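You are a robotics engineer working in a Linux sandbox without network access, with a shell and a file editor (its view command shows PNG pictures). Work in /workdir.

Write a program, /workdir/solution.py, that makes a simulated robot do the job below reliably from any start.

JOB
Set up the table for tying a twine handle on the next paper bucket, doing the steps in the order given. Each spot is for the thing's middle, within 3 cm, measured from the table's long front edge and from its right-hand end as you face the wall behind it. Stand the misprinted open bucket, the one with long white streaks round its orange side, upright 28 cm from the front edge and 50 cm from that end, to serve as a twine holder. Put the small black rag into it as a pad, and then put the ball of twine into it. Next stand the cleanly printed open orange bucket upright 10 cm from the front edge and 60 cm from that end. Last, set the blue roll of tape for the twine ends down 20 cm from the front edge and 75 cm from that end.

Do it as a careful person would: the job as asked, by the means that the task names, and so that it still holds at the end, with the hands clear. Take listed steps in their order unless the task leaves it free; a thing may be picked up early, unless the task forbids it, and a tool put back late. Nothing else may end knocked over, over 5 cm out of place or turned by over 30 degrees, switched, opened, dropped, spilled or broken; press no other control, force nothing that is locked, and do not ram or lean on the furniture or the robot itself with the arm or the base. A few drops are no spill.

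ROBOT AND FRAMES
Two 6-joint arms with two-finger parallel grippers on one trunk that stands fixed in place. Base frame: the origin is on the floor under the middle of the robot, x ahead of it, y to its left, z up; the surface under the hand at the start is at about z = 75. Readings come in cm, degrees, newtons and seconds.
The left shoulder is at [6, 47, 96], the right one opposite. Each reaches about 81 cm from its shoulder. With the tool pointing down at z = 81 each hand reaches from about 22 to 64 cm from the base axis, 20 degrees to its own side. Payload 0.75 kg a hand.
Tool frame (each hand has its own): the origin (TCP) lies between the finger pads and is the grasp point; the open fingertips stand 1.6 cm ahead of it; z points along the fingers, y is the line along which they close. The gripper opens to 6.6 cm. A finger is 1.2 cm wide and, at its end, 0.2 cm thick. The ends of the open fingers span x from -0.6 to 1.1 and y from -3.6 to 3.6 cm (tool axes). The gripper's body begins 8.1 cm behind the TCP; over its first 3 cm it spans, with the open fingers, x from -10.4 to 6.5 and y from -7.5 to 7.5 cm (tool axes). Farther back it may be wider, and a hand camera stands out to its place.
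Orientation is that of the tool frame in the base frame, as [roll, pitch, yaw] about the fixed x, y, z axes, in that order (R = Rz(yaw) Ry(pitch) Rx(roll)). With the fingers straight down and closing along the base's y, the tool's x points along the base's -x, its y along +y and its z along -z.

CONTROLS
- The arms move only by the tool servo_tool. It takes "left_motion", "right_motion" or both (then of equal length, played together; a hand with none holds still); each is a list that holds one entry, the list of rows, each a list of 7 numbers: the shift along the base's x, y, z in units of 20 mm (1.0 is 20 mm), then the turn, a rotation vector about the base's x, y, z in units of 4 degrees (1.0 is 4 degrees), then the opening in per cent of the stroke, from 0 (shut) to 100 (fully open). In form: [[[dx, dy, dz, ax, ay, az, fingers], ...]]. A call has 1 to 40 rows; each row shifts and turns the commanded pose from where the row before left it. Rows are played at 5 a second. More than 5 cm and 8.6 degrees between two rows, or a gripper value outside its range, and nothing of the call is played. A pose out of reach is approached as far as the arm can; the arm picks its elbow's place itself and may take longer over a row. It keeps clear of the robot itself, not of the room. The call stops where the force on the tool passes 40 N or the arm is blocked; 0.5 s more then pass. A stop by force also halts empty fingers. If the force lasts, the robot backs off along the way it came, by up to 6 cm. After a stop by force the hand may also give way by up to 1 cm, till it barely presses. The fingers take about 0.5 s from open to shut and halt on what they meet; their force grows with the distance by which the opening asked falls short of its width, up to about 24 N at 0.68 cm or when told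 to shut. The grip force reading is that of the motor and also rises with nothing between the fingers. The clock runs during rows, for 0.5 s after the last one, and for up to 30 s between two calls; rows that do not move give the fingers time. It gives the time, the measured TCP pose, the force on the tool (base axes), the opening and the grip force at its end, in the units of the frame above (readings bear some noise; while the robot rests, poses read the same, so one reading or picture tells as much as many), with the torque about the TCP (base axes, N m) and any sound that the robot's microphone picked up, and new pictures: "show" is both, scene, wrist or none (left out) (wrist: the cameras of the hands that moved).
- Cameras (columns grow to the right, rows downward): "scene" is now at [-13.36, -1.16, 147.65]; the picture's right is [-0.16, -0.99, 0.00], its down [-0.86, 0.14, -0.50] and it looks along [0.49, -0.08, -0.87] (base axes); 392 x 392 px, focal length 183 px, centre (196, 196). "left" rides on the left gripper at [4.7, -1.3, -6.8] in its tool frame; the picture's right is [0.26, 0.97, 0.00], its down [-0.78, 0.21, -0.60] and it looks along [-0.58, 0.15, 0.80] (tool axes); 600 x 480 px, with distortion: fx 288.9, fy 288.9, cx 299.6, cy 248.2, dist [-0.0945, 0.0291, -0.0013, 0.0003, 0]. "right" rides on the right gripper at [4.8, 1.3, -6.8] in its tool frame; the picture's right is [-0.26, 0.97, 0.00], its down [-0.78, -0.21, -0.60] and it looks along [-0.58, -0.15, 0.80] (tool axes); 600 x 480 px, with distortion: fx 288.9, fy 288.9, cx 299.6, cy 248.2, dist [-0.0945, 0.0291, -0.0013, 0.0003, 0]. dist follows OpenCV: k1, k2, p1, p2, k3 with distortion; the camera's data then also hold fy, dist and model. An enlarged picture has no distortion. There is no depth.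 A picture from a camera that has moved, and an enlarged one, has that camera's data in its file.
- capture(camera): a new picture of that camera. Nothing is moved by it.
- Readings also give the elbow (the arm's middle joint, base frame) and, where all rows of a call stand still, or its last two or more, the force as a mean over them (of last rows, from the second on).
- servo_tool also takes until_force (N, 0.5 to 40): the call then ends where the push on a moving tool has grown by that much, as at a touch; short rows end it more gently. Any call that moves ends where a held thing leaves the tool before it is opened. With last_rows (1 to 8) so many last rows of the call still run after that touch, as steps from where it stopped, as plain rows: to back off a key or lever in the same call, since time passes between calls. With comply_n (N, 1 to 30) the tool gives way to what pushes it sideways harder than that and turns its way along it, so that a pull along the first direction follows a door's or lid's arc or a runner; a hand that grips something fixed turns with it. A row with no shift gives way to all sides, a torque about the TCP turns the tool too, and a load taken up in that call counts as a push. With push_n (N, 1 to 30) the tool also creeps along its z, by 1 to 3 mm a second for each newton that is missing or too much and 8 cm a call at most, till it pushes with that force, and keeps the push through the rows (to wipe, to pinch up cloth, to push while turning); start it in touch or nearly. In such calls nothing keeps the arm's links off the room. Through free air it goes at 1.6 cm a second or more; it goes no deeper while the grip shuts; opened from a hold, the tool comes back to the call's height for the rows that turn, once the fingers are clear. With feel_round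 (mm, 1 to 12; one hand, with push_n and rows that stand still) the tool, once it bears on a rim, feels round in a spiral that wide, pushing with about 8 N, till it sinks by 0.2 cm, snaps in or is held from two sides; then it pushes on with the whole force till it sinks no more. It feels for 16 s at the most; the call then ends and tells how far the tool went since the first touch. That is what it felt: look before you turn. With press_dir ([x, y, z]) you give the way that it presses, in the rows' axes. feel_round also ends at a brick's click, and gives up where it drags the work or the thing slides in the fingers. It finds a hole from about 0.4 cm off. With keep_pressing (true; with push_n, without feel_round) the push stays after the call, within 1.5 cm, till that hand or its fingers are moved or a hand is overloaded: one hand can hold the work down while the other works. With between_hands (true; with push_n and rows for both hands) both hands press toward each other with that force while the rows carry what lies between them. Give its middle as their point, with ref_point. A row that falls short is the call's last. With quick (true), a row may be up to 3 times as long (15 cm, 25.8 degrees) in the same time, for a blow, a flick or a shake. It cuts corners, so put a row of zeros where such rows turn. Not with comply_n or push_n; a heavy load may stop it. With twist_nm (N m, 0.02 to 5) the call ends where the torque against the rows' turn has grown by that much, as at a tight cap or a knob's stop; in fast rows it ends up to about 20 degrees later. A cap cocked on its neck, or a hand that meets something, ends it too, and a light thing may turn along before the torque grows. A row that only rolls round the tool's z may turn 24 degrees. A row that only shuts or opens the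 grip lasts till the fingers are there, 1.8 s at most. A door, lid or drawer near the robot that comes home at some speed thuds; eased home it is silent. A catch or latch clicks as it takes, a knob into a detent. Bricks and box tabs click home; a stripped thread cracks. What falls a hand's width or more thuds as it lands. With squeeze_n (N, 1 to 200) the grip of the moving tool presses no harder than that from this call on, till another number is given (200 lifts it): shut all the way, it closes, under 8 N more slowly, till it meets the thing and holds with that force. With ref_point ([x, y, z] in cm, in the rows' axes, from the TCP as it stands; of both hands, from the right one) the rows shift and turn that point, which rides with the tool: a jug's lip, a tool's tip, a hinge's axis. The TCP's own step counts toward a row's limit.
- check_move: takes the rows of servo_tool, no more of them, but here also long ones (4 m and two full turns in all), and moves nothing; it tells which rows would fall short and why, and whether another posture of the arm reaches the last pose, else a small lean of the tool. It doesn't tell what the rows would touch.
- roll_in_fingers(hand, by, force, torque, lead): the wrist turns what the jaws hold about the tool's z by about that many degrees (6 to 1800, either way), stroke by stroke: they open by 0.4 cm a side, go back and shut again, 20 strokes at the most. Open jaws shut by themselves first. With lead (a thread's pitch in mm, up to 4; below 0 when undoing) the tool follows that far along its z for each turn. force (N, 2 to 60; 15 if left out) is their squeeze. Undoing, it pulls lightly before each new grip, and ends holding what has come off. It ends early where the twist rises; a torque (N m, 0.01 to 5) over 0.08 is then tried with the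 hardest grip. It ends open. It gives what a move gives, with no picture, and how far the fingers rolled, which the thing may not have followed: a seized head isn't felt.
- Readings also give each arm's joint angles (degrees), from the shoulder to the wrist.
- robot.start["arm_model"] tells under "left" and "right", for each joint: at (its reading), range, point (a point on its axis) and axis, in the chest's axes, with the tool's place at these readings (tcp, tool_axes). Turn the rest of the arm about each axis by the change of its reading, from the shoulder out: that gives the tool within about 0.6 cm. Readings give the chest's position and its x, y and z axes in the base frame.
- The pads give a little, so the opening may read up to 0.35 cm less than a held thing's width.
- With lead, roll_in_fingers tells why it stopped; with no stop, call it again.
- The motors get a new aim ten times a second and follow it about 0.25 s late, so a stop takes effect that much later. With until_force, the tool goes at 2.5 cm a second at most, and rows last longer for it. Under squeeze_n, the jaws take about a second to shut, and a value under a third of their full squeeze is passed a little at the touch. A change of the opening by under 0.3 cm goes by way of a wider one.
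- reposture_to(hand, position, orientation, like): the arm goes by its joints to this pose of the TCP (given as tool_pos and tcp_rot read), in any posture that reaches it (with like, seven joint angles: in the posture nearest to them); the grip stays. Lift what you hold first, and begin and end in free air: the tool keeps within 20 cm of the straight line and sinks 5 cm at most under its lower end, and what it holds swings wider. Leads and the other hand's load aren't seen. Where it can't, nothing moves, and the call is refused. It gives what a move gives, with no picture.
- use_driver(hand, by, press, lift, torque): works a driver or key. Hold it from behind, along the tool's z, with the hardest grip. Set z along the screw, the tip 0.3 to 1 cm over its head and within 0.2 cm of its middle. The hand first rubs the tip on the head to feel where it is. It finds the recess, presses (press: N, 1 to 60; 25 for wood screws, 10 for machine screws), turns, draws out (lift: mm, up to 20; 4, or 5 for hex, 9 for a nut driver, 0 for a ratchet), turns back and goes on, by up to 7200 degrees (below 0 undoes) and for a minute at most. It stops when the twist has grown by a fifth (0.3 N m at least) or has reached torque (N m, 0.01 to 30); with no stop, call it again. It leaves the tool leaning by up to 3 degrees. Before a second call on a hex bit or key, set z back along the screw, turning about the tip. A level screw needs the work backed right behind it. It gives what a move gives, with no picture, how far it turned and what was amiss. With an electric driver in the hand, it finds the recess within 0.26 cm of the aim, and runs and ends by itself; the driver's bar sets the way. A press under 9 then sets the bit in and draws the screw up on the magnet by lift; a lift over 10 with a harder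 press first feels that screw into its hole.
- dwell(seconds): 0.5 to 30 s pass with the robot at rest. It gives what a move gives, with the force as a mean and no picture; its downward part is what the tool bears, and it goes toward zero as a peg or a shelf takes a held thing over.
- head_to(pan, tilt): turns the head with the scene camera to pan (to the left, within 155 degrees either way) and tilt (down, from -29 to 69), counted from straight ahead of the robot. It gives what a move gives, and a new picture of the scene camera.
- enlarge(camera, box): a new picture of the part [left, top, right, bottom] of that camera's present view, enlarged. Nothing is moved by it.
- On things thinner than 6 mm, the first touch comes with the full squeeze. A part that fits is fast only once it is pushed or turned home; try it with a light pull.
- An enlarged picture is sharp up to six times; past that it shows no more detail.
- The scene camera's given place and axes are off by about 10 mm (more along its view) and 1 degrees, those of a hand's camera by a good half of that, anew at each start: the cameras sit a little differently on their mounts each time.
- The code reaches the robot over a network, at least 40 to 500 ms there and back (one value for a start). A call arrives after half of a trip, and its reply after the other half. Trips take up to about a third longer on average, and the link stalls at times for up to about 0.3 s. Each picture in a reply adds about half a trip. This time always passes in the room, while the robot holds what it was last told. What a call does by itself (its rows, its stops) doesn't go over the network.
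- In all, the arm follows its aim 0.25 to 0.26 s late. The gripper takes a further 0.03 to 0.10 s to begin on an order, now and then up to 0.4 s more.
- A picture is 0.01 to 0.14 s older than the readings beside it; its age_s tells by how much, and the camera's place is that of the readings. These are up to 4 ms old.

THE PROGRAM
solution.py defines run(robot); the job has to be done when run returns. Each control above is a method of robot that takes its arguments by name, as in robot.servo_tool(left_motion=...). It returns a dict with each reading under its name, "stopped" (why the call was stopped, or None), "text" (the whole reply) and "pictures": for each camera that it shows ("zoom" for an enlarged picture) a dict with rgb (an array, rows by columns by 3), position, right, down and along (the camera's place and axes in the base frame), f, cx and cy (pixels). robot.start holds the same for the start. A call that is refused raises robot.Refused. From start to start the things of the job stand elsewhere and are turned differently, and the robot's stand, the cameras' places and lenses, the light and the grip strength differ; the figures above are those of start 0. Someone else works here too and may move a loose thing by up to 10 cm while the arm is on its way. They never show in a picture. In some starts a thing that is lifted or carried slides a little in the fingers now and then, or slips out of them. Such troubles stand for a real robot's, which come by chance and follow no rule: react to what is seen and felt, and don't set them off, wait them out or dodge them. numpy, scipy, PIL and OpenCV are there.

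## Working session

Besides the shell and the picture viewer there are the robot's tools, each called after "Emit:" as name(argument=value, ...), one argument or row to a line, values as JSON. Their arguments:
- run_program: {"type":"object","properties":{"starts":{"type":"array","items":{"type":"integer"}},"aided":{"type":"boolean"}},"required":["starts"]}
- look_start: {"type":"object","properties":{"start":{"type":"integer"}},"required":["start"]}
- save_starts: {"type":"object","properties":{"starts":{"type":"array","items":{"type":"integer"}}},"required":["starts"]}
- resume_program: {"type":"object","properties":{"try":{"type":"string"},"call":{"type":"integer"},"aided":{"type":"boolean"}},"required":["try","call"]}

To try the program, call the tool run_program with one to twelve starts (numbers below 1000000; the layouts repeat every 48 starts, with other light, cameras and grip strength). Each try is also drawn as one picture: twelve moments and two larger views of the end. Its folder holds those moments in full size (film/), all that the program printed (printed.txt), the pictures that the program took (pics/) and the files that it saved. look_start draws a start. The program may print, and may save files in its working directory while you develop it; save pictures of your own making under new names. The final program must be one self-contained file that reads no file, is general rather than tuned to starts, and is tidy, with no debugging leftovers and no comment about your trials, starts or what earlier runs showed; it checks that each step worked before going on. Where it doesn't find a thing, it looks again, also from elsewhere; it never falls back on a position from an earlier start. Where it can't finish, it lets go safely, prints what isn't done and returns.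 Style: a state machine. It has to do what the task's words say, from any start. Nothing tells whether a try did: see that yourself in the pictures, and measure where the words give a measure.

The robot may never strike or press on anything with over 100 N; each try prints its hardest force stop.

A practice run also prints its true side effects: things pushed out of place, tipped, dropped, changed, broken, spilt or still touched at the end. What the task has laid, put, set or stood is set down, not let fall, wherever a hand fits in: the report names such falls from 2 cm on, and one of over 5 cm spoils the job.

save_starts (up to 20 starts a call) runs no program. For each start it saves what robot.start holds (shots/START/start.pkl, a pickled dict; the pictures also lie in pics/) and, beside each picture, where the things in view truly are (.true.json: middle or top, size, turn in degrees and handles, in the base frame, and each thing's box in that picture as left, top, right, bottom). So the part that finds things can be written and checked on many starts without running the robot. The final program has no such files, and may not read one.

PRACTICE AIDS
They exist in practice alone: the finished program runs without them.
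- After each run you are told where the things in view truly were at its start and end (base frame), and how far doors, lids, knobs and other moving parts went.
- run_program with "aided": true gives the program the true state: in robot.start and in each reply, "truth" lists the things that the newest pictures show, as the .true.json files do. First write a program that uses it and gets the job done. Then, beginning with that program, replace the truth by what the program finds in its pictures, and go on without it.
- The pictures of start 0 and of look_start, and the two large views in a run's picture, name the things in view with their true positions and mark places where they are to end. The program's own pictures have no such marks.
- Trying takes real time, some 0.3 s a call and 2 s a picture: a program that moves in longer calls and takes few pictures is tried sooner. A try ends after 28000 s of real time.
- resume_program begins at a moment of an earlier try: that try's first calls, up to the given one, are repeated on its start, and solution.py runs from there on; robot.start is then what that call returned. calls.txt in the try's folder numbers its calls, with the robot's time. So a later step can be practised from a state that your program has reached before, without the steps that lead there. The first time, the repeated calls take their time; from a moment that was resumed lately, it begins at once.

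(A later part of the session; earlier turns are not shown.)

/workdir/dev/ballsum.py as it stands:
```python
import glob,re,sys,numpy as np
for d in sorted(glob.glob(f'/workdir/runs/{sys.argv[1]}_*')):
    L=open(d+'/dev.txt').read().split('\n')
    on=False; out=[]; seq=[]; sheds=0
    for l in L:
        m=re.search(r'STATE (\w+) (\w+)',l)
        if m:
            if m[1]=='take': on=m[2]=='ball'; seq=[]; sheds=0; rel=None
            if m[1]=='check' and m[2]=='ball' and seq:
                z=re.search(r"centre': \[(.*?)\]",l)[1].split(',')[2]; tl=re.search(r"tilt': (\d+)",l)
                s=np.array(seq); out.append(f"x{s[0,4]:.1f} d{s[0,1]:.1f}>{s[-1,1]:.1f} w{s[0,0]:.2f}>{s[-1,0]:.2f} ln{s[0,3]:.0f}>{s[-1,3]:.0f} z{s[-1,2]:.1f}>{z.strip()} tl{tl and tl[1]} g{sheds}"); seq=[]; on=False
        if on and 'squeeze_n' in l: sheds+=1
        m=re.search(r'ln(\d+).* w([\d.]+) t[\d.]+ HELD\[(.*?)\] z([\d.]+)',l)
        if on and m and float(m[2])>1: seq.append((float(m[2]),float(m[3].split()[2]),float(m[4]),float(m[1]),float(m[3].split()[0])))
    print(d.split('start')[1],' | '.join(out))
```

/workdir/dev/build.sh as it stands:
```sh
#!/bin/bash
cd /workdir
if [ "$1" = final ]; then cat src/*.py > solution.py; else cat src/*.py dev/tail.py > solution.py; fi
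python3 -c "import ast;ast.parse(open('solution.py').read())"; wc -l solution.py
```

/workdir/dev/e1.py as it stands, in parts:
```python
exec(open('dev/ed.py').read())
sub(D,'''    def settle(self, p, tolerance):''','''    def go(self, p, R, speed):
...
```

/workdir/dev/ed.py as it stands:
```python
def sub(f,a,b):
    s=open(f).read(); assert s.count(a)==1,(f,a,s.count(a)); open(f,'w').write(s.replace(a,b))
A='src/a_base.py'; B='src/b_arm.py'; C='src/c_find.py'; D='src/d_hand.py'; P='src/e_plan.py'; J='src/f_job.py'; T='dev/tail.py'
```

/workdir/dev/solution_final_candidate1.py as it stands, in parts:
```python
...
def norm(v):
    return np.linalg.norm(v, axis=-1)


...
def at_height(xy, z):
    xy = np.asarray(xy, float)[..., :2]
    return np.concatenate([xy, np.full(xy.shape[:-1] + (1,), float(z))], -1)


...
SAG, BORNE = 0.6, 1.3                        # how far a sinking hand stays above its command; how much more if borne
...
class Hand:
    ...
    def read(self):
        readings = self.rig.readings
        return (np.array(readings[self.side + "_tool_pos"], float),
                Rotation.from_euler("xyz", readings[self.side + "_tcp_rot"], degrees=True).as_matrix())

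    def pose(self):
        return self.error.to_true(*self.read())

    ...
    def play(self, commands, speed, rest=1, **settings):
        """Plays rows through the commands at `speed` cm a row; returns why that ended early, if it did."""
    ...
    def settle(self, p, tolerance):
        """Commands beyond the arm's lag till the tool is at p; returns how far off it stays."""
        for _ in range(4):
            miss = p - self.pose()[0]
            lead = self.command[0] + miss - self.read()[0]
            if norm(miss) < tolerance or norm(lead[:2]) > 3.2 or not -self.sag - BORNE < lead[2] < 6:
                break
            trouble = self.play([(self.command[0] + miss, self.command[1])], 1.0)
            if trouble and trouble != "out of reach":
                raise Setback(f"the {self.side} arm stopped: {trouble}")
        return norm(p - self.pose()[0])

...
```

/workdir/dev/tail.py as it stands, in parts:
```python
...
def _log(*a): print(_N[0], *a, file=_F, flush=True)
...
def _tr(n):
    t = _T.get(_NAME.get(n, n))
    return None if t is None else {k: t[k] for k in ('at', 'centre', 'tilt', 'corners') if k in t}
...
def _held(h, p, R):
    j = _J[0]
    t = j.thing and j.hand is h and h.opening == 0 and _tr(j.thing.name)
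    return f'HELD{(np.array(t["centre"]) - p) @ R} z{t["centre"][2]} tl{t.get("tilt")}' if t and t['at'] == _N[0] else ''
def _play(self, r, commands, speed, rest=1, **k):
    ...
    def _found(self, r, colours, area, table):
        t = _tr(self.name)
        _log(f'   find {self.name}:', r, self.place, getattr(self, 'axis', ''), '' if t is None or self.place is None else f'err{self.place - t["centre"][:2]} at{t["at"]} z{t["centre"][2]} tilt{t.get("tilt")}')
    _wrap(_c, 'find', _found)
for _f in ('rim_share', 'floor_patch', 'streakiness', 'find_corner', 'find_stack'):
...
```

Emit:
run_program(
  starts=[4251,4443,4465,4525,4570,4631,4668,4733],
  aided=true,
)

```text
start 4251: the program ran to its end; ended at 315 s after 186 calls; force stops 0; side effects: none; picture: runs/050_start4251/film.png
truly, at the start (base frame, cm): misprinted bucket middle [37.9, -8.9, 82.2], turned -90.0 degrees; work table middle [61.4, 61.4, 37.5], turned -90.0 degrees; rag middle [65.3, -33.0, 76.3], its own corners [[63.6, -28.7, 76.4], [66.0, -38.3, 76.4], [65.5, -37.7, 75.3], [63.1, -28.0, 75.3]], 33% lying open; ball of twine middle [57.0, 9.0, 78.6], turned -90.0 degrees; blank bucket middle [37.2, 13.7, 82.2], turned -68.0 degrees; masking tape middle [57.5, 28.2, 76.2], turned -95.0 degrees; finished bucket middle [42.0, 47.9, 96.1], turned 60.0 degrees; finished bucket middle [42.0, 47.9, 95.2], turned 50.0 degrees; finished bucket middle [42.0, 47.9, 94.3], turned 70.0 degrees; finished bucket middle [42.0, 47.9, 93.5], turned 40.0 degrees; twine length middle [40.1, -21.6, 75.1]; finished bucket middle [42.0, 47.9, 92.6], turned 80.0 degrees; twine length middle [33.7, -28.0, 75.1]; finished bucket middle [42.0, 47.9, 91.7], turned 60.0 degrees; twine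 length middle [38.2, -29.3, 76.7]; finished bucket middle [42.0, 47.9, 90.8], turned 30.0 degrees
truly, at the end (base frame, cm): misprinted bucket middle [52.1, -8.0, 82.2], turned -116.0 degrees; work table middle [61.4, 61.4, 37.5], turned -90.0 degrees; rag middle [53.5, -9.3, 77.0], its own corners [[49.0, -6.6, 77.1], [56.0, -13.6, 78.0], [58.1, -11.3, 76.9], [49.7, -7.5, 76.1]], 36% lying open; ball of twine middle [54.5, -5.2, 80.2], turned -73.0 degrees; blank bucket middle [34.4, 1.9, 82.2], turned -69.0 degrees; masking tape middle [44.6, 16.6, 76.2], turned -160.0 degrees; finished bucket middle [42.0, 47.9, 96.1], turned 60.0 degrees; finished bucket middle [42.0, 47.9, 95.2], turned 50.0 degrees; finished bucket middle [42.0, 47.9, 94.3], turned 70.0 degrees; finished bucket middle [42.0, 47.9, 93.5], turned 40.0 degrees; finished bucket middle [42.0, 47.9, 92.6], turned 80.0 degrees; finished bucket middle [42.0, 47.9, 91.7], turned 60.0 degrees; finished bucket middle [42.0, 47.9, 90.8], turned 30.0 degrees; finished bucket middle [42.0, 47.9, 90.0], turned 70.0 degrees; finished bucket middle [42.0, 47.9, 89.1], turned 50.0 degrees; finished bucket middle [42.0, 47.9, 88.2], turned 90.0 degrees
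The misprinted bucket stands 0.5 cm from its spot.
The rag is in the holder.
The ball of twine is in the holder.
The clean bucket stands 0.1 cm from its spot.
The tape stands 0.4 cm from its spot.
The table is set up.

start 4443: the program ran to its end; ended at 334 s after 166 calls; force stops 0; side effects: none; picture: runs/050_start4443/film.png
truly, at the start (base frame, cm): misprinted bucket middle [37.9, -8.9, 82.2], turned -90.0 degrees; work table middle [61.4, 61.4, 37.5], turned -90.0 degrees; rag middle [65.3, -33.0, 76.3], its own corners [[63.6, -28.7, 76.4], [66.0, -38.3, 76.4], [65.5, -37.7, 75.3], [63.1, -28.0, 75.3]], 33% lying open; ball of twine middle [57.0, 9.0, 78.6], turned -90.0 degrees; blank bucket middle [37.2, 13.7, 82.2], turned -68.0 degrees; masking tape middle [57.5, 28.2, 76.2], turned -95.0 degrees; twine length middle [40.1, -21.6, 75.1]; twine length middle [33.7, -28.0, 75.1]; twine length middle [38.2, -29.3, 76.7]; twine length middle [38.3, -29.5, 76.6]; twine length middle [39.3, -30.1, 77.3]; twine length middle [38.4, -29.6, 76.5]; twine length middle [38.3, -29.6, 76.4]; twine length middle [43.3, -24.2, 75.8]; twine length middle [43.3, -26.6, 76.8]; twine length middle [43.9, -24.4, 75.8]
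truly, at the end (base frame, cm): misprinted bucket middle [52.5, -8.0, 82.2], turned -119.0 degrees; work table middle [61.4, 61.4, 37.5], turned -90.0 degrees; rag middle [53.3, -10.4, 77.9], its own corners [[56.0, -11.9, 80.9], [47.8, -8.9, 76.6], [49.6, -10.5, 76.4], [57.5, -12.6, 77.4]], 35% lying open; ball of twine middle [55.0, -5.2, 79.9], turned -75.0 degrees; blank bucket middle [34.5, 2.1, 82.2], turned -70.0 degrees; masking tape middle [45.2, 17.0, 76.2], turned -158.0 degrees; finished bucket middle [42.0, 47.9, 96.1], turned 60.0 degrees; finished bucket middle [42.0, 47.9, 95.2], turned 50.0 degrees; finished bucket middle [42.0, 47.9, 94.3], turned 70.0 degrees; finished bucket middle [42.0, 47.9, 93.5], turned 40.0 degrees; finished bucket middle [42.0, 47.9, 92.6], turned 80.0 degrees; finished bucket middle [42.0, 47.9, 91.7], turned 60.0 degrees; finished bucket middle [42.0, 47.9, 90.8], turned 30.0 degrees; finished bucket middle [42.0, 47.9, 90.0], turned 70.0 degrees; finished bucket middle [42.0, 47.9, 89.1], turned 50.0 degrees; finished bucket middle [42.0, 47.9, 88.2], turned 90.0 degrees
The misprinted bucket stands 0.4 cm from its spot.
The rag is in the holder.
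The ball of twine is in the holder.
The clean bucket stands 0.3 cm from its spot.
The tape stands 0.6 cm from its spot.
The table is set up.

start 4465: the program ran to its end; ended at 293 s after 139 calls; force stops 0; side effects: none; picture: runs/050_start4465/film.png
truly, at the start (base frame, cm): misprinted bucket middle [29.0, -2.0, 82.2], turned -90.0 degrees; work table middle [56.4, 66.4, 37.5], turned -90.0 degrees; rag middle [60.3, -28.0, 76.3], its own corners [[58.6, -23.7, 76.4], [61.0, -33.3, 76.4], [60.5, -32.7, 75.3], [58.1, -23.0, 75.3]], 33% lying open; ball of twine middle [53.7, 12.3, 78.6], turned -124.0 degrees; blank bucket middle [31.6, 18.2, 82.2], turned -20.0 degrees; masking tape middle [55.4, 29.9, 76.2], turned 99.0 degrees; finished bucket middle [37.0, 52.9, 96.1], turned 60.0 degrees; finished bucket middle [37.0, 52.9, 95.2], turned 50.0 degrees; finished bucket middle [37.0, 52.9, 94.3], turned 70.0 degrees; finished bucket middle [37.0, 52.9, 93.5], turned 40.0 degrees; finished bucket middle [37.0, 52.9, 92.6], turned 80.0 degrees; finished bucket middle [37.0, 52.9, 91.7], turned 60.0 degrees; finished bucket middle [37.0, 52.9, 90.8], turned 30.0 degrees; twine length middle [35.1, -16.6, 75.1]; finished bucket middle [37.0, 52.9, 90.0], turned 70.0 degrees; twine length middle [34.3, -25.1, 77.3]
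truly, at the end (base frame, cm): misprinted bucket middle [48.3, -3.6, 82.2], turned -107.0 degrees; work table middle [56.4, 66.4, 37.5], turned -90.0 degrees; rag middle [49.5, -2.0, 77.2], its own corners [[45.8, -5.3, 76.8], [54.5, -0.7, 77.6], [53.0, 1.2, 76.7], [45.7, -4.4, 76.1]], 36% lying open; ball of twine middle [50.3, -6.7, 79.9], turned -144.0 degrees; blank bucket middle [30.5, 6.9, 82.2], turned -21.0 degrees; masking tape middle [40.9, 21.9, 76.2], turned 45.0 degrees; finished bucket middle [37.0, 52.9, 96.1], turned 60.0 degrees; finished bucket middle [37.0, 52.9, 95.2], turned 50.0 degrees; finished bucket middle [37.0, 52.9, 94.3], turned 70.0 degrees; finished bucket middle [37.0, 52.9, 93.5], turned 40.0 degrees; finished bucket middle [37.0, 52.9, 92.6], turned 80.0 degrees; finished bucket middle [37.0, 52.9, 91.7], turned 60.0 degrees; finished bucket middle [37.0, 52.9, 90.8], turned 30.0 degrees; finished bucket middle [37.0, 52.9, 90.0], turned 70.0 degrees; finished bucket middle [37.0, 52.9, 89.1], turned 50.0 degrees; finished bucket middle [37.0, 52.9, 88.2], turned 90.0 degrees
The misprinted bucket stands 0.5 cm from its spot.
The rag is in the holder.
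The ball of twine is 9 cm from where it was seen.
The ball of twine is in the holder.
The clean bucket stands 0.1 cm from its spot.
The tape stands 0.6 cm from its spot.
The table is set up.

start 4525: the program ran to its end; ended at 280 s after 160 calls; force stops 0; side effects: none; picture: runs/050_start4525/film.png
truly, at the start (base frame, cm): misprinted bucket middle [29.0, -2.0, 82.2], turned -90.0 degrees; work table middle [56.4, 66.4, 37.5], turned -90.0 degrees; rag middle [60.3, -28.0, 76.3], its own corners [[58.6, -23.7, 76.4], [61.0, -33.3, 76.4], [60.5, -32.7, 75.3], [58.1, -23.0, 75.3]], 33% lying open; ball of twine middle [53.8, 15.2, 78.6], turned -98.0 degrees; blank bucket middle [29.4, 18.7, 82.2], turned 8.0 degrees; masking tape middle [57.6, 29.8, 76.2], turned -179.0 degrees; twine length middle [35.1, -16.6, 75.1]; twine length middle [34.3, -25.1, 77.3]; twine length middle [33.2, -24.3, 76.7]; twine length middle [38.3, -21.6, 76.8]; twine length middle [38.3, -19.2, 75.8]; twine length middle [33.3, -24.5, 76.6]; twine length middle [33.4, -24.6, 76.5]; twine length middle [38.9, -19.4, 75.8]; twine length middle [33.3, -24.6, 76.4]; twine length middle [28.7, -23.0, 75.1]
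truly, at the end (base frame, cm): misprinted bucket middle [47.8, -3.2, 82.2], turned -109.0 degrees; work table middle [56.4, 66.4, 37.5], turned -90.0 degrees; rag middle [47.9, -0.6, 77.7], its own corners [[47.2, 3.9, 79.9], [47.0, -5.3, 76.5], [50.6, -2.3, 76.5], [48.9, 3.4, 76.3]], 39% lying open; ball of twine middle [50.3, -5.9, 80.0], turned -126.0 degrees; blank bucket middle [30.3, 6.9, 82.2], turned 7.0 degrees; masking tape middle [40.9, 21.8, 76.2], turned 152.0 degrees; finished bucket middle [37.0, 52.9, 96.1], turned 60.0 degrees; finished bucket middle [37.0, 52.9, 95.2], turned 50.0 degrees; finished bucket middle [37.0, 52.9, 94.3], turned 70.0 degrees; finished bucket middle [37.0, 52.9, 93.5], turned 40.0 degrees; finished bucket middle [37.0, 52.9, 92.6], turned 80.0 degrees; finished bucket middle [37.0, 52.9, 91.7], turned 60.0 degrees; finished bucket middle [37.0, 52.9, 90.8], turned 30.0 degrees; finished bucket middle [37.0, 52.9, 90.0], turned 70.0 degrees; finished bucket middle [37.0, 52.9, 89.1], turned 50.0 degrees; finished bucket middle [37.0, 52.9, 88.2], turned 90.0 degrees
The misprinted bucket stands 0.3 cm from its spot.
Setback: the fingers missed the rag.
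The rag is in the holder.
The ball of twine is in the holder.
The clean bucket stands 0.1 cm from its spot.
The tape is 3 cm from where it was seen.
The tape is 5 cm from where it was seen.
The tape stands 0.6 cm from its spot.
The table is set up.

start 4570: the program ran to its end; ended at 255 s after 141 calls; force stops 0; side effects: none; picture: runs/050_start4570/film.png
truly, at the start (base frame, cm): misprinted bucket middle [29.0, -2.0, 82.2], turned -90.0 degrees; work table middle [56.4, 66.4, 37.5], turned -90.0 degrees; rag middle [60.3, -28.0, 76.3], its own corners [[58.6, -23.7, 76.4], [61.0, -33.3, 76.4], [60.5, -32.7, 75.3], [58.1, -23.0, 75.3]], 33% lying open; ball of twine middle [50.2, 13.0, 78.6], turned 4.0 degrees; blank bucket middle [31.6, 18.2, 82.2], turned -20.0 degrees; masking tape middle [53.8, 25.5, 76.2], turned 0.0 degrees; finished bucket middle [37.0, 52.9, 96.1], turned 60.0 degrees; finished bucket middle [37.0, 52.9, 95.2], turned 50.0 degrees; finished bucket middle [37.0, 52.9, 94.3], turned 70.0 degrees; finished bucket middle [37.0, 52.9, 93.5], turned 40.0 degrees; finished bucket middle [37.0, 52.9, 92.6], turned 80.0 degrees; finished bucket middle [37.0, 52.9, 91.7], turned 60.0 degrees; finished bucket middle [37.0, 52.9, 90.8], turned 30.0 degrees; finished bucket middle [37.0, 52.9, 90.0], turned 70.0 degrees; finished bucket middle [37.0, 52.9, 89.1], turned 50.0 degrees; finished bucket middle [37.0, 52.9, 88.2], turned 90.0 degrees
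truly, at the end (base frame, cm): misprinted bucket middle [48.0, -3.4, 82.2], turned -110.0 degrees; work table middle [56.4, 66.4, 37.5], turned -90.0 degrees; rag middle [49.5, -2.6, 77.1], its own corners [[44.9, -4.9, 76.9], [54.7, -2.6, 77.2], [53.3, 0.6, 76.6], [46.1, -3.6, 76.1]], 38% lying open; ball of twine middle [49.4, -6.9, 80.3], turned 6.0 degrees; blank bucket middle [30.1, 7.1, 82.2], turned -19.0 degrees; masking tape middle [40.7, 21.7, 76.2], turned 0.0 degrees; finished bucket middle [37.0, 52.9, 96.1], turned 60.0 degrees; finished bucket middle [37.0, 52.9, 95.2], turned 50.0 degrees; finished bucket middle [37.0, 52.9, 94.3], turned 70.0 degrees; finished bucket middle [37.0, 52.9, 93.5], turned 40.0 degrees; finished bucket middle [37.0, 52.9, 92.6], turned 80.0 degrees; finished bucket middle [37.0, 52.9, 91.7], turned 60.0 degrees; finished bucket middle [37.0, 52.9, 90.8], turned 30.0 degrees; finished bucket middle [37.0, 52.9, 90.0], turned 70.0 degrees; finished bucket middle [37.0, 52.9, 89.1], turned 50.0 degrees; finished bucket middle [37.0, 52.9, 88.2], turned 90.0 degrees
The misprinted bucket stands 0.5 cm from its spot.
The rag is in the holder.
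The ball of twine is in the holder.
The clean bucket stands 0.4 cm from its spot.
The tape stands 0.4 cm from its spot.
The table is set up.

start 4631: the program ran to its end; ended at 271 s after 146 calls; force stops 0; side effects: none; picture: runs/050_start4631/film.png
truly, at the start (base frame, cm): misprinted bucket middle [33.6, 3.0, 82.2], turned 7.0 degrees; work table middle [56.4, 71.4, 37.5], turned -90.0 degrees; rag middle [60.3, -23.0, 76.3], its own corners [[58.6, -18.6, 76.4], [61.0, -28.3, 76.4], [60.5, -27.6, 75.3], [58.1, -18.0, 75.3]], 33% lying open; ball of twine middle [49.8, 18.3, 78.6], turned -157.0 degrees; blank bucket middle [29.1, 23.4, 82.2], turned 89.0 degrees; masking tape middle [45.9, 31.1, 76.2], turned 103.0 degrees; twine length middle [35.1, -11.6, 75.1]; twine length middle [34.3, -20.1, 77.3]; twine length middle [38.3, -16.6, 76.8]; twine length middle [33.2, -19.3, 76.7]; twine length middle [33.4, -19.5, 76.6]; twine length middle [38.3, -14.2, 75.8]; twine length middle [33.4, -19.6, 76.5]; twine length middle [38.9, -14.4, 75.8]; twine length middle [33.3, -19.6, 76.4]; twine length middle [37.6, -18.6, 76.8]
truly, at the end (base frame, cm): misprinted bucket middle [49.0, 1.5, 82.2], turned 9.0 degrees; work table middle [56.4, 71.4, 37.5], turned -90.0 degrees; rag middle [49.9, 3.9, 77.2], its own corners [[47.2, -0.4, 76.7], [54.4, 5.5, 78.5], [52.1, 7.6, 76.9], [46.5, 1.7, 76.1]], 37% lying open; ball of twine middle [51.5, -1.2, 79.9], turned -145.0 degrees; blank bucket middle [30.8, 11.8, 82.2], turned 89.0 degrees; masking tape middle [41.3, 26.4, 76.2], turned 104.0 degrees; finished bucket middle [37.0, 57.9, 96.1], turned 60.0 degrees; finished bucket middle [37.0, 57.9, 95.2], turned 50.0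 degrees; finished bucket middle [37.0, 57.9, 94.3], turned 70.0 degrees; finished bucket middle [37.0, 57.9, 93.5], turned 40.0 degrees; finished bucket middle [37.0, 57.9, 92.6], turned 80.0 degrees; finished bucket middle [37.0, 57.9, 91.7], turned 60.0 degrees; finished bucket middle [37.0, 57.9, 90.8], turned 30.0 degrees; twine length middle [37.6, -35.1, 77.1]; finished bucket middle [37.0, 57.9, 90.0], turned 70.0 degrees; twine length middle [39.7, -37.0, 77.1]
The misprinted bucket stands 0.3 cm from its spot.
The rag is in the holder.
The ball of twine is in the holder.
The clean bucket stands 0.3 cm from its spot.
The tape stands 0.9 cm from its spot.
The table is set up.

start 4668: the program ran to its end; ended at 272 s after 136 calls; force stops 0; side effects: none; picture: runs/050_start4668/film.png
truly, at the start (base frame, cm): misprinted bucket middle [34.9, 3.4, 82.2], turned -179.0 degrees; work table middle [61.4, 71.4, 37.5], turned -90.0 degrees; rag middle [65.3, -23.0, 76.3], its own corners [[63.6, -18.6, 76.4], [66.0, -28.3, 76.4], [65.5, -27.6, 75.3], [63.1, -18.0, 75.3]], 33% lying open; ball of twine middle [57.0, 20.4, 78.6], turned 91.0 degrees; blank bucket middle [35.3, 25.2, 82.2], turned 109.0 degrees; masking tape middle [58.3, 34.2, 76.2], turned 125.0 degrees; finished bucket middle [42.0, 57.9, 96.1], turned 60.0 degrees; finished bucket middle [42.0, 57.9, 95.2], turned 50.0 degrees; finished bucket middle [42.0, 57.9, 94.3], turned 70.0 degrees; twine length middle [40.1, -11.6, 75.1]; finished bucket middle [42.0, 57.9, 93.5], turned 40.0 degrees; twine length middle [33.7, -18.0, 75.1]; twine length middle [38.2, -19.3, 76.7]; finished bucket middle [42.0, 57.9, 92.6], turned 80.0 degrees; twine length middle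 [39.3, -20.1, 77.3]; twine length middle [38.4, -19.5, 76.6]
truly, at the end (base frame, cm): misprinted bucket middle [53.3, 2.2, 82.2], turned -178.0 degrees; work table middle [61.4, 71.4, 37.5], turned -90.0 degrees; rag middle [54.4, 5.3, 78.2], its own corners [[51.7, 2.1, 77.2], [56.1, 8.5, 82.0], [57.7, 7.2, 78.1], [53.6, 2.2, 76.1]], 30% lying open; ball of twine middle [55.9, -0.4, 79.9], turned 104.0 degrees; blank bucket middle [34.7, 11.9, 82.2], turned 105.0 degrees; masking tape middle [45.3, 27.1, 76.2], turned 102.0 degrees; finished bucket middle [42.0, 57.9, 96.1], turned 60.0 degrees; finished bucket middle [42.0, 57.9, 95.2], turned 50.0 degrees; finished bucket middle [42.0, 57.9, 94.3], turned 70.0 degrees; finished bucket middle [42.0, 57.9, 93.5], turned 40.0 degrees; finished bucket middle [42.0, 57.9, 92.6], turned 80.0 degrees; finished bucket middle [42.0, 57.9, 91.7], turned 60.0 degrees; finished bucket middle [42.0, 57.9, 90.8], turned 30.0 degrees; finished bucket middle [42.0, 57.9, 90.0], turned 70.0 degrees; twine length middle [42.6, -35.1, 77.1]; finished bucket middle [42.0, 57.9, 89.1], turned 50.0 degrees
The misprinted bucket stands 0.8 cm from its spot.
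The rag is in the holder.
The ball of twine is in the holder.
The clean bucket stands 0.1 cm from its spot.
The tape stands 0.8 cm from its spot.
The table is set up.

start 4733: the program ran to its end; ended at 357 s after 198 calls; force stops 0; side effects: none; picture: runs/050_start4733/film.png
truly, at the start (base frame, cm): misprinted bucket middle [29.5, -3.6, 82.2], turned -96.0 degrees; work table middle [56.4, 66.4, 37.5], turned -90.0 degrees; rag middle [60.3, -28.0, 76.3], its own corners [[58.6, -23.6, 76.4], [61.0, -33.3, 76.4], [60.5, -32.6, 75.3], [58.1, -23.0, 75.3]], 33% lying open; ball of twine middle [52.3, 13.3, 78.6], turned -80.0 degrees; blank bucket middle [34.3, 17.7, 82.2], turned 83.0 degrees; masking tape middle [55.5, 32.5, 76.2], turned 80.0 degrees; twine length middle [38.3, -19.2, 75.8]; twine length middle [38.3, -21.6, 76.8]; twine length middle [42.0, -17.2, 76.1]; twine length middle [38.9, -19.4, 75.8]; twine length middle [42.4, -17.3, 76.0]; twine length middle [33.2, -24.3, 76.7]; twine length middle [34.3, -25.1, 77.3]; twine length middle [33.4, -24.5, 76.6]; twine length middle [33.4, -24.6, 76.5]; twine length middle [28.7, -23.0, 75.1]
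truly, at the end (base frame, cm): misprinted bucket middle [48.7, -3.5, 82.2], turned -125.0 degrees; work table middle [56.4, 66.4, 37.5], turned -90.0 degrees; rag middle [48.3, -1.7, 77.3], its own corners [[49.6, 2.3, 79.3], [48.0, -7.0, 77.2], [44.9, -4.6, 76.1], [49.1, 3.3, 77.5]], 33% lying open; ball of twine middle [52.3, -3.9, 79.9], turned -114.0 degrees; blank bucket middle [30.5, 6.9, 82.2], turned 83.0 degrees; masking tape middle [40.8, 21.0, 76.2], turned 157.0 degrees; finished bucket middle [37.0, 52.9, 96.1], turned 60.0 degrees; finished bucket middle [37.0, 52.9, 95.2], turned 50.0 degrees; finished bucket middle [37.0, 52.9, 94.3], turned 70.0 degrees; finished bucket middle [37.0, 52.9, 93.5], turned 40.0 degrees; finished bucket middle [37.0, 52.9, 92.6], turned 80.0 degrees; finished bucket middle [37.0, 52.9, 91.7], turned 60.0 degrees; finished bucket middle [37.0, 52.9, 90.8], turned 30.0 degrees; finished bucket middle [37.0, 52.9, 90.0], turned 70.0 degrees; finished bucket middle [37.0, 52.9, 89.1], turned 50.0 degrees; finished bucket middle [37.0, 52.9, 88.2], turned 90.0 degrees
The misprinted bucket stands 0.4 cm from its spot.
The rag is in the holder.
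Setback: the hand did not get down to the ball of twine.
The ball of twine is in the holder.
The clean bucket stands 0.1 cm from its spot.
The tape stands 0.8 cm from its spot.
The table is set up.
```

```bash
cd /workdir && python dev/ballsum.py 050; python -c "print([s%48 for s in [4251, 4443, 4465, 4525, 4570, 4631, 4668, 4733]])"
```

```text
4251 x0.1 d2.1>2.1 w5.56>5.56 ln25>22 z79.7>78.6 tl0 g3 | x0.5 d2.7>3.1 w5.43>5.24 ln9>22 z81.1>80.2 tl9 g3
4443 x0.4 d2.8>2.9 w5.52>5.49 ln24>22 z79.2>78.6 tl0 g3 | x0.5 d2.1>2.1 w5.52>5.52 ln8>19 z81.5>79.9 tl8 g3
4465 x-1.1 d2.6>2.5 w5.81>5.77 ln31>32 z82.8>79.9 tl16 g3
4525 x-0.4 d2.1>2.3 w5.56>5.59 ln16>32 z82.7>80.0 tl3 g3
4570 x-0.3 d2.0>2.2 w5.56>5.56 ln17>32 z82.3>80.3 tl30 g3
4631 x-0.6 d2.1>2.2 w5.80>5.80 ln16>22 z81.7>79.9 tl15 g3
4668 x0.8 d1.8>1.7 w5.60>5.60 ln16>32 z82.4>79.9 tl17 g3
4733 x1.3 d1.4>1.6 w5.61>5.58 ln16>15 z80.3>78.6 tl0 g3 | x0.6 d2.6>2.4 w5.51>5.51 ln7>20 z80.9>79.9 tl20 g3
[27, 27, 1, 13, 10, 23, 12, 29]
```

```bash
cd /workdir && sed -n '/STATE reach ball/,/STATE put ball/p' runs/050_start4733/dev.txt | grep -v "look\b" | cut -c1-190 | head -60; for s in 4251 4443 4465 4733; do grep "plan ball" runs/050_start$s/dev.txt; done
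```

```text
79 STATE reach ball of twine {'at': 79, 'centre': [52.3, 13.3, 78.6], 'tilt': 0}
79    plan ball of twine left 447 [29.6 -2.4] 13.0s
80   l p[51.36 16.85 95.25] ln15 yw-45 lag[-0.44  0.52 -0.03] F[-19.0, 10.2, -3.6] w6.6 t152.6   
81    find ball of twine: True [52.8 12.1]  err[ 0.5 -1.2] at81 z78.6 tilt0
82   l p[52.44 14.36 87.  ] ln16 yw-45 lag[-0.09  0.41  0.41] F[3.6, -1.0, 5.9] w6.6 t155.2   
83    find ball of twine: True [52.9 11.9]  err[ 0.6 -1.4] at83 z78.6 tilt0
83 STATE take ball of twine {'at': 83, 'centre': [52.3, 13.3, 78.6], 'tilt': 0}
84   l p[52.23 13.68 83.94] ln15 yw-45 lag[-0.54  0.53 -0.11] F[-19.2, 11.5, 1.6] w6.6 t157.4   
85   l p[52.86 12.79 82.74] ln15 yw-45 lag[-0.52  0.42 -0.15] F[-19.2, 12.9, 1.6] w6.6 t158.9   
86   l p[53.   12.4  81.91] ln15 yw-45 lag[-0.47  0.42  0.39] F[-16.7, 12.2, 6.2] w6.6 t160.1   
86    LOWERED True [0.06 0.01 0.54]
87   l p[53.17 12.09 81.31] ln16 yw-45 lag[-0.27  0.27  0.91] F[-17.0, 11.1, 9.7] w6.6 t161.2   
88   l p[53.23 11.96 80.96] ln17 yw-45 lag[-0.01 -0.02  1.08] F[7.9, -5.2, 10.9] w6.6 t162.2   
89   l p[52.97 12.12 80.46] ln17 yw-45 lag[-0.02 -0.14  0.76] F[14.4, -9.2, 8.5] w6.6 t163.2   
90   l p[52.93 12.17 80.38] ln16 yw-45 lag[-0.06 -0.21  0.35] F[15.1, -11.5, 4.0] w6.6 t164.2   
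91   l p[52.77 12.4  80.31] ln16 yw-45 lag[-0.22  0.02  0.28] F[2.1, -2.2, 4.4] w5.61 t165.6 HELD[1.26 0.62 1.38] z78.6 tl2 {'squeeze_n': 200} 
92   l p[51.7  12.96 81.2 ] ln15 yw-45 lag[-1.08  0.56 -2.57] F[1.5, -1.7, -8.4] w5.58 t167.6 HELD[1.3  0.6  1.41] z79.5 tl4  
93   l p[53.07 12.15 84.25] ln16 yw-45 lag[-0.77  0.32 -1.15] F[-15.9, 9.2, -3.3] w5.58 t169.0 HELD[1.33 0.62 1.42] z82.5 tl3  
94   l p[53.09 12.31 83.38] ln16 yw-45 lag[-0.45  0.23 -0.59] F[10.9, -7.2, 1.5] w5.58 t170.2 HELD[1.39 0.63 1.43] z81.6 tl3  
94 STATE carry ball of twine {'at': 94, 'centre': [52.6, 13.3, 81.6], 'tilt': 3}
95   l p[52.75 12.49 95.25] ln16 yw-45 lag[-0.35  0.16 -2.74] F[1.5, -1.2, -8.3] w5.58 t173.5 HELD[1.4  0.65 1.41] z93.5 tl5  
96   l p[ 53.14  12.23 100.13] ln17 yw-45 lag[-0.27  0.1  -0.61] F[-26.6, 15.4, -11.6] w5.58 t174.9 HELD[1.36 0.67 1.36] z98.4 tl4  
97   l p[53.25 12.3  97.36] ln17 yw-45 lag[-0.13  0.07 -1.25] F[19.3, -12.2, 5.8] w5.58 t176.3 HELD[1.3  0.63 1.42] z95.6 tl4  
98   l p[29.75 -1.82 86.57] ln15 yw-65 lag[-0.04  0.29  0.35] F[2.8, -3.7, 5.0] w5.58 t182.8 HELD[1.21 0.37 1.5 ] z84.8 tl1  
99 STATE put ball of twine {'at': 99, 'centre': [29.5, -1.0, 84.8], 'tilt': 1}
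111 STATE reach ball of twine {'at': 111, 'centre': [28.3, -0.7, 78.6], 'tilt': 0}
111    plan ball of twine right 254 None 3.1s
112   r p[28.53 -2.41 95.94] ln2 yw180 lag[ 0.   -0.51  0.18] F[-10.9, -22.6, -5.8] w6.6 t210.1   
113    find ball of twine: True [28.9 -1.9]  err[ 0.6 -1.2] at113 z78.6 tilt0
114   r p[28.61 -2.1  87.37] ln2 yw180 lag[-0.02 -0.2   0.61] F[2.1, 3.6, 5.8] w6.6 t212.8   
115    find ball of twine: True [28.9 -1.8]  err[ 0.6 -1.1] at115 z78.6 tilt0
115 STATE take ball of twine {'at': 115, 'centre': [28.3, -0.7, 78.6], 'tilt': 0}
116   r p[28.58 -2.07 84.91] ln3 yw180 lag[-0.06 -0.28  0.65] F[1.5, 3.8, 5.7] w6.6 t214.9   
117   r p[28.66 -1.86 82.9 ] ln2 yw180 lag[-0.02 -0.26  0.68] F[2.0, 3.1, 5.1] w6.6 t216.4   
118   r p[28.66 -1.65 81.79] ln1 yw180 lag[ 0.01 -0.1   1.1 ] F[2.9, 4.0, 9.4] w6.6 t217.8   
118    LOWERED True [0.04 0.15 0.39]
118 SETBACK the hand did not get down to the ball of twine
118 STATE recover ball of twine {'at': 118, 'centre': [28.3, -0.7, 78.6], 'tilt': 0}
118    before release {'at': 118, 'centre': [28.3, -0.7, 78.6], 'tilt': 0}
119   r p[28.65 -1.7  81.64] ln1 yw180 lag[ 0.   -0.15  0.95] F[3.4, 6.4, 7.5] w6.6 t219.0  {'squeeze_n': 200} 
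120    MOVED ball of twine [28.3, -0.7, 78.6] 119 [28.1, -1.3, 78.6]
120   r p[28.4  -2.17 81.65] ln3 yw180 lag[-0.25 -0.62 -0.61] F[4.6, 6.3, -1.1] w6.6 t220.2   
121   r p[28.56 -1.87 82.94] ln4 yw180 lag[-0.36 -0.78 -0.9 ] F[-5.1, -10.7, -4.0] w6.6 t221.4   
122    MOVED ball of twine [28.0, -1.5, 78.6] 121 [28.1, -0.9, 78.6]
122    TEXT ['stopped in row 3 (right hand): the held thing left the tool; the commanded pose is now the measured one']
122   r p[28.75 -1.61 83.6 ] ln3 yw180 lag[0. 0. 0.] F[1.0, 2.5, 0.5] w4.25 t222.9  {'squeeze_n': 200} stopped in row 3 (right hand): the held thing left the tool; the commanded pose is now 
123   r p[28.83 -1.66 83.63] ln3 yw180 lag[ 0.08 -0.05  0.03] F[-2.1, -5.5, -0.8] w3.94 t224.1   
124   r p[29.01 -1.42 91.86] ln5 yw180 lag[ 0.1   0.02 -1.52] F[-0.7, -2.3, -9.2] w3.94 t226.3   
125   r p[28.99 -1.48 93.17] ln5 yw180 lag[ 0.16 -0.01 -1.74] F[-0.9, -1.7, -9.1] w3.94 t227.5   
125 STATE check ball of twine {'at': 125, 'centre': [28.1, -0.9, 78.6], 'tilt': 0}
126    find ball of twine: True [28.6 -2. ]  err[ 0.5 -1.1] at126 z78.6 tilt0
126 STATE choose ball of twine {'at': 126, 'centre': [28.1, -0.9, 78.6], 'tilt': 0}
127   r p[ 30.47 -37.48 108.34] ln3 yw1 lag[0.47 0.5  0.37] F[7.8, 4.3, -0.3] w3.94 t233.9   
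128    find misprinted bucket: True [48.8 -4.5]  err[ 0.5 -1. ] at128 z82.2 tilt0
128    find clean bucket: True [34.8 16.5]  err[ 0.5 -1.2] at128 z82.2 tilt0
128    find ball of twine: True [28.6 -2.1]  err[ 0.5 -1.2] at128 z78.6 tilt0
128    find tape: True [55.9 31.2]  err[ 0.4 -1.3] at128 z76.2 tilt0
128 STATE reach ball of twine {'at': 128, 'centre': [28.1, -0.9, 78.6], 'tilt': 0}
128    plan ball of twine right 24 None 3.2s
129   r p[26.94 -2.82 96.09] ln6 yw15 lag[0.11 0.09 0.44] F[-7.0, -18.4, -3.1] w6.6 t241.8   
62    plan ball of twine left 31 [31.2 -6.2] 7.7s
91    plan ball of twine right 24 None 2.3s
62    plan ball of twine left 31 [31.4 -6.2] 9.4s
89    plan ball of twine right 24 None 3.0s
62    plan ball of twine left 450 None 12.1s
66    plan ball of twine left 475 None 14.5s
79    plan ball of twine left 447 [29.6 -2.4] 13.0s
111    plan ball of twine right 254 None 3.1s
128    plan ball of twine right 24 None 3.2s
```

```bash
cd /workdir && python - <<'E'
exec(open('dev/ed.py').read())
sub(D,'''        """Commands beyond the arm's lag till the tool is at p; returns how far off it stays."""
        for _ in range(4):
            miss = p - self.pose()[0]
            lead = self.command[0] + miss - self.read()[0]
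            if norm(miss) < tolerance or norm(lead[:2]) > 3.2 or not -self.sag - BORNE < lead[2] < 6:
                break
            trouble = self.play([(self.command[0] + miss, self.command[1])], 1.0)
''','''        """Commands beyond the arm's lag till the tool is at p, pressing lightly at most; returns how far off it stays."""
        for _ in range(4):
            lead = self.command[0] + p - self.pose()[0] - self.read()[0]
            aim = self.read()[0] + at_height(lead, max(lead[2], -self.sag - BORNE))
            if norm(aim - self.command[0]) < tolerance or norm(lead[:2]) > 3.2 or lead[2] > 6:
                break
            trouble = self.play([(aim, self.command[1])], 1.0)
''')
E
dev/build.sh; python - <<'E'
import re
s=open('/workdir/dev/tail.py').read()
s=s.replace("""f'HELD{(np.array(t["centre"]) - p) @ R} z""","""f'HELD{(np.array(t["centre"]) + at_height(_OFF[0], 0) - p) @ R} z""")
s=s.replace("_J = []\n","_J = []; _OFF = [np.zeros(2)]\n")
s=s.replace("""        t = _tr(self.name)
        _log(f'   find""","""        t = _tr(self.name)
        if r and t and t['at'] == _N[0] and isinstance(self, Bucket): _OFF[0] = self.place - t['centre'][:2]
        _log(f'   find""")
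open('/workdir/dev/tail.py','w').write(s)
E
dev/build.sh; python -c "print([s%48 for s in [4827, 4877, 4928-48*0, 4946, 4996, 5047, 5105, 5156, 5209, 5262]])"
```

```text
1783 solution.py
1784 solution.py
[27, 29, 32, 2, 4, 7, 17, 20, 25, 30]
```

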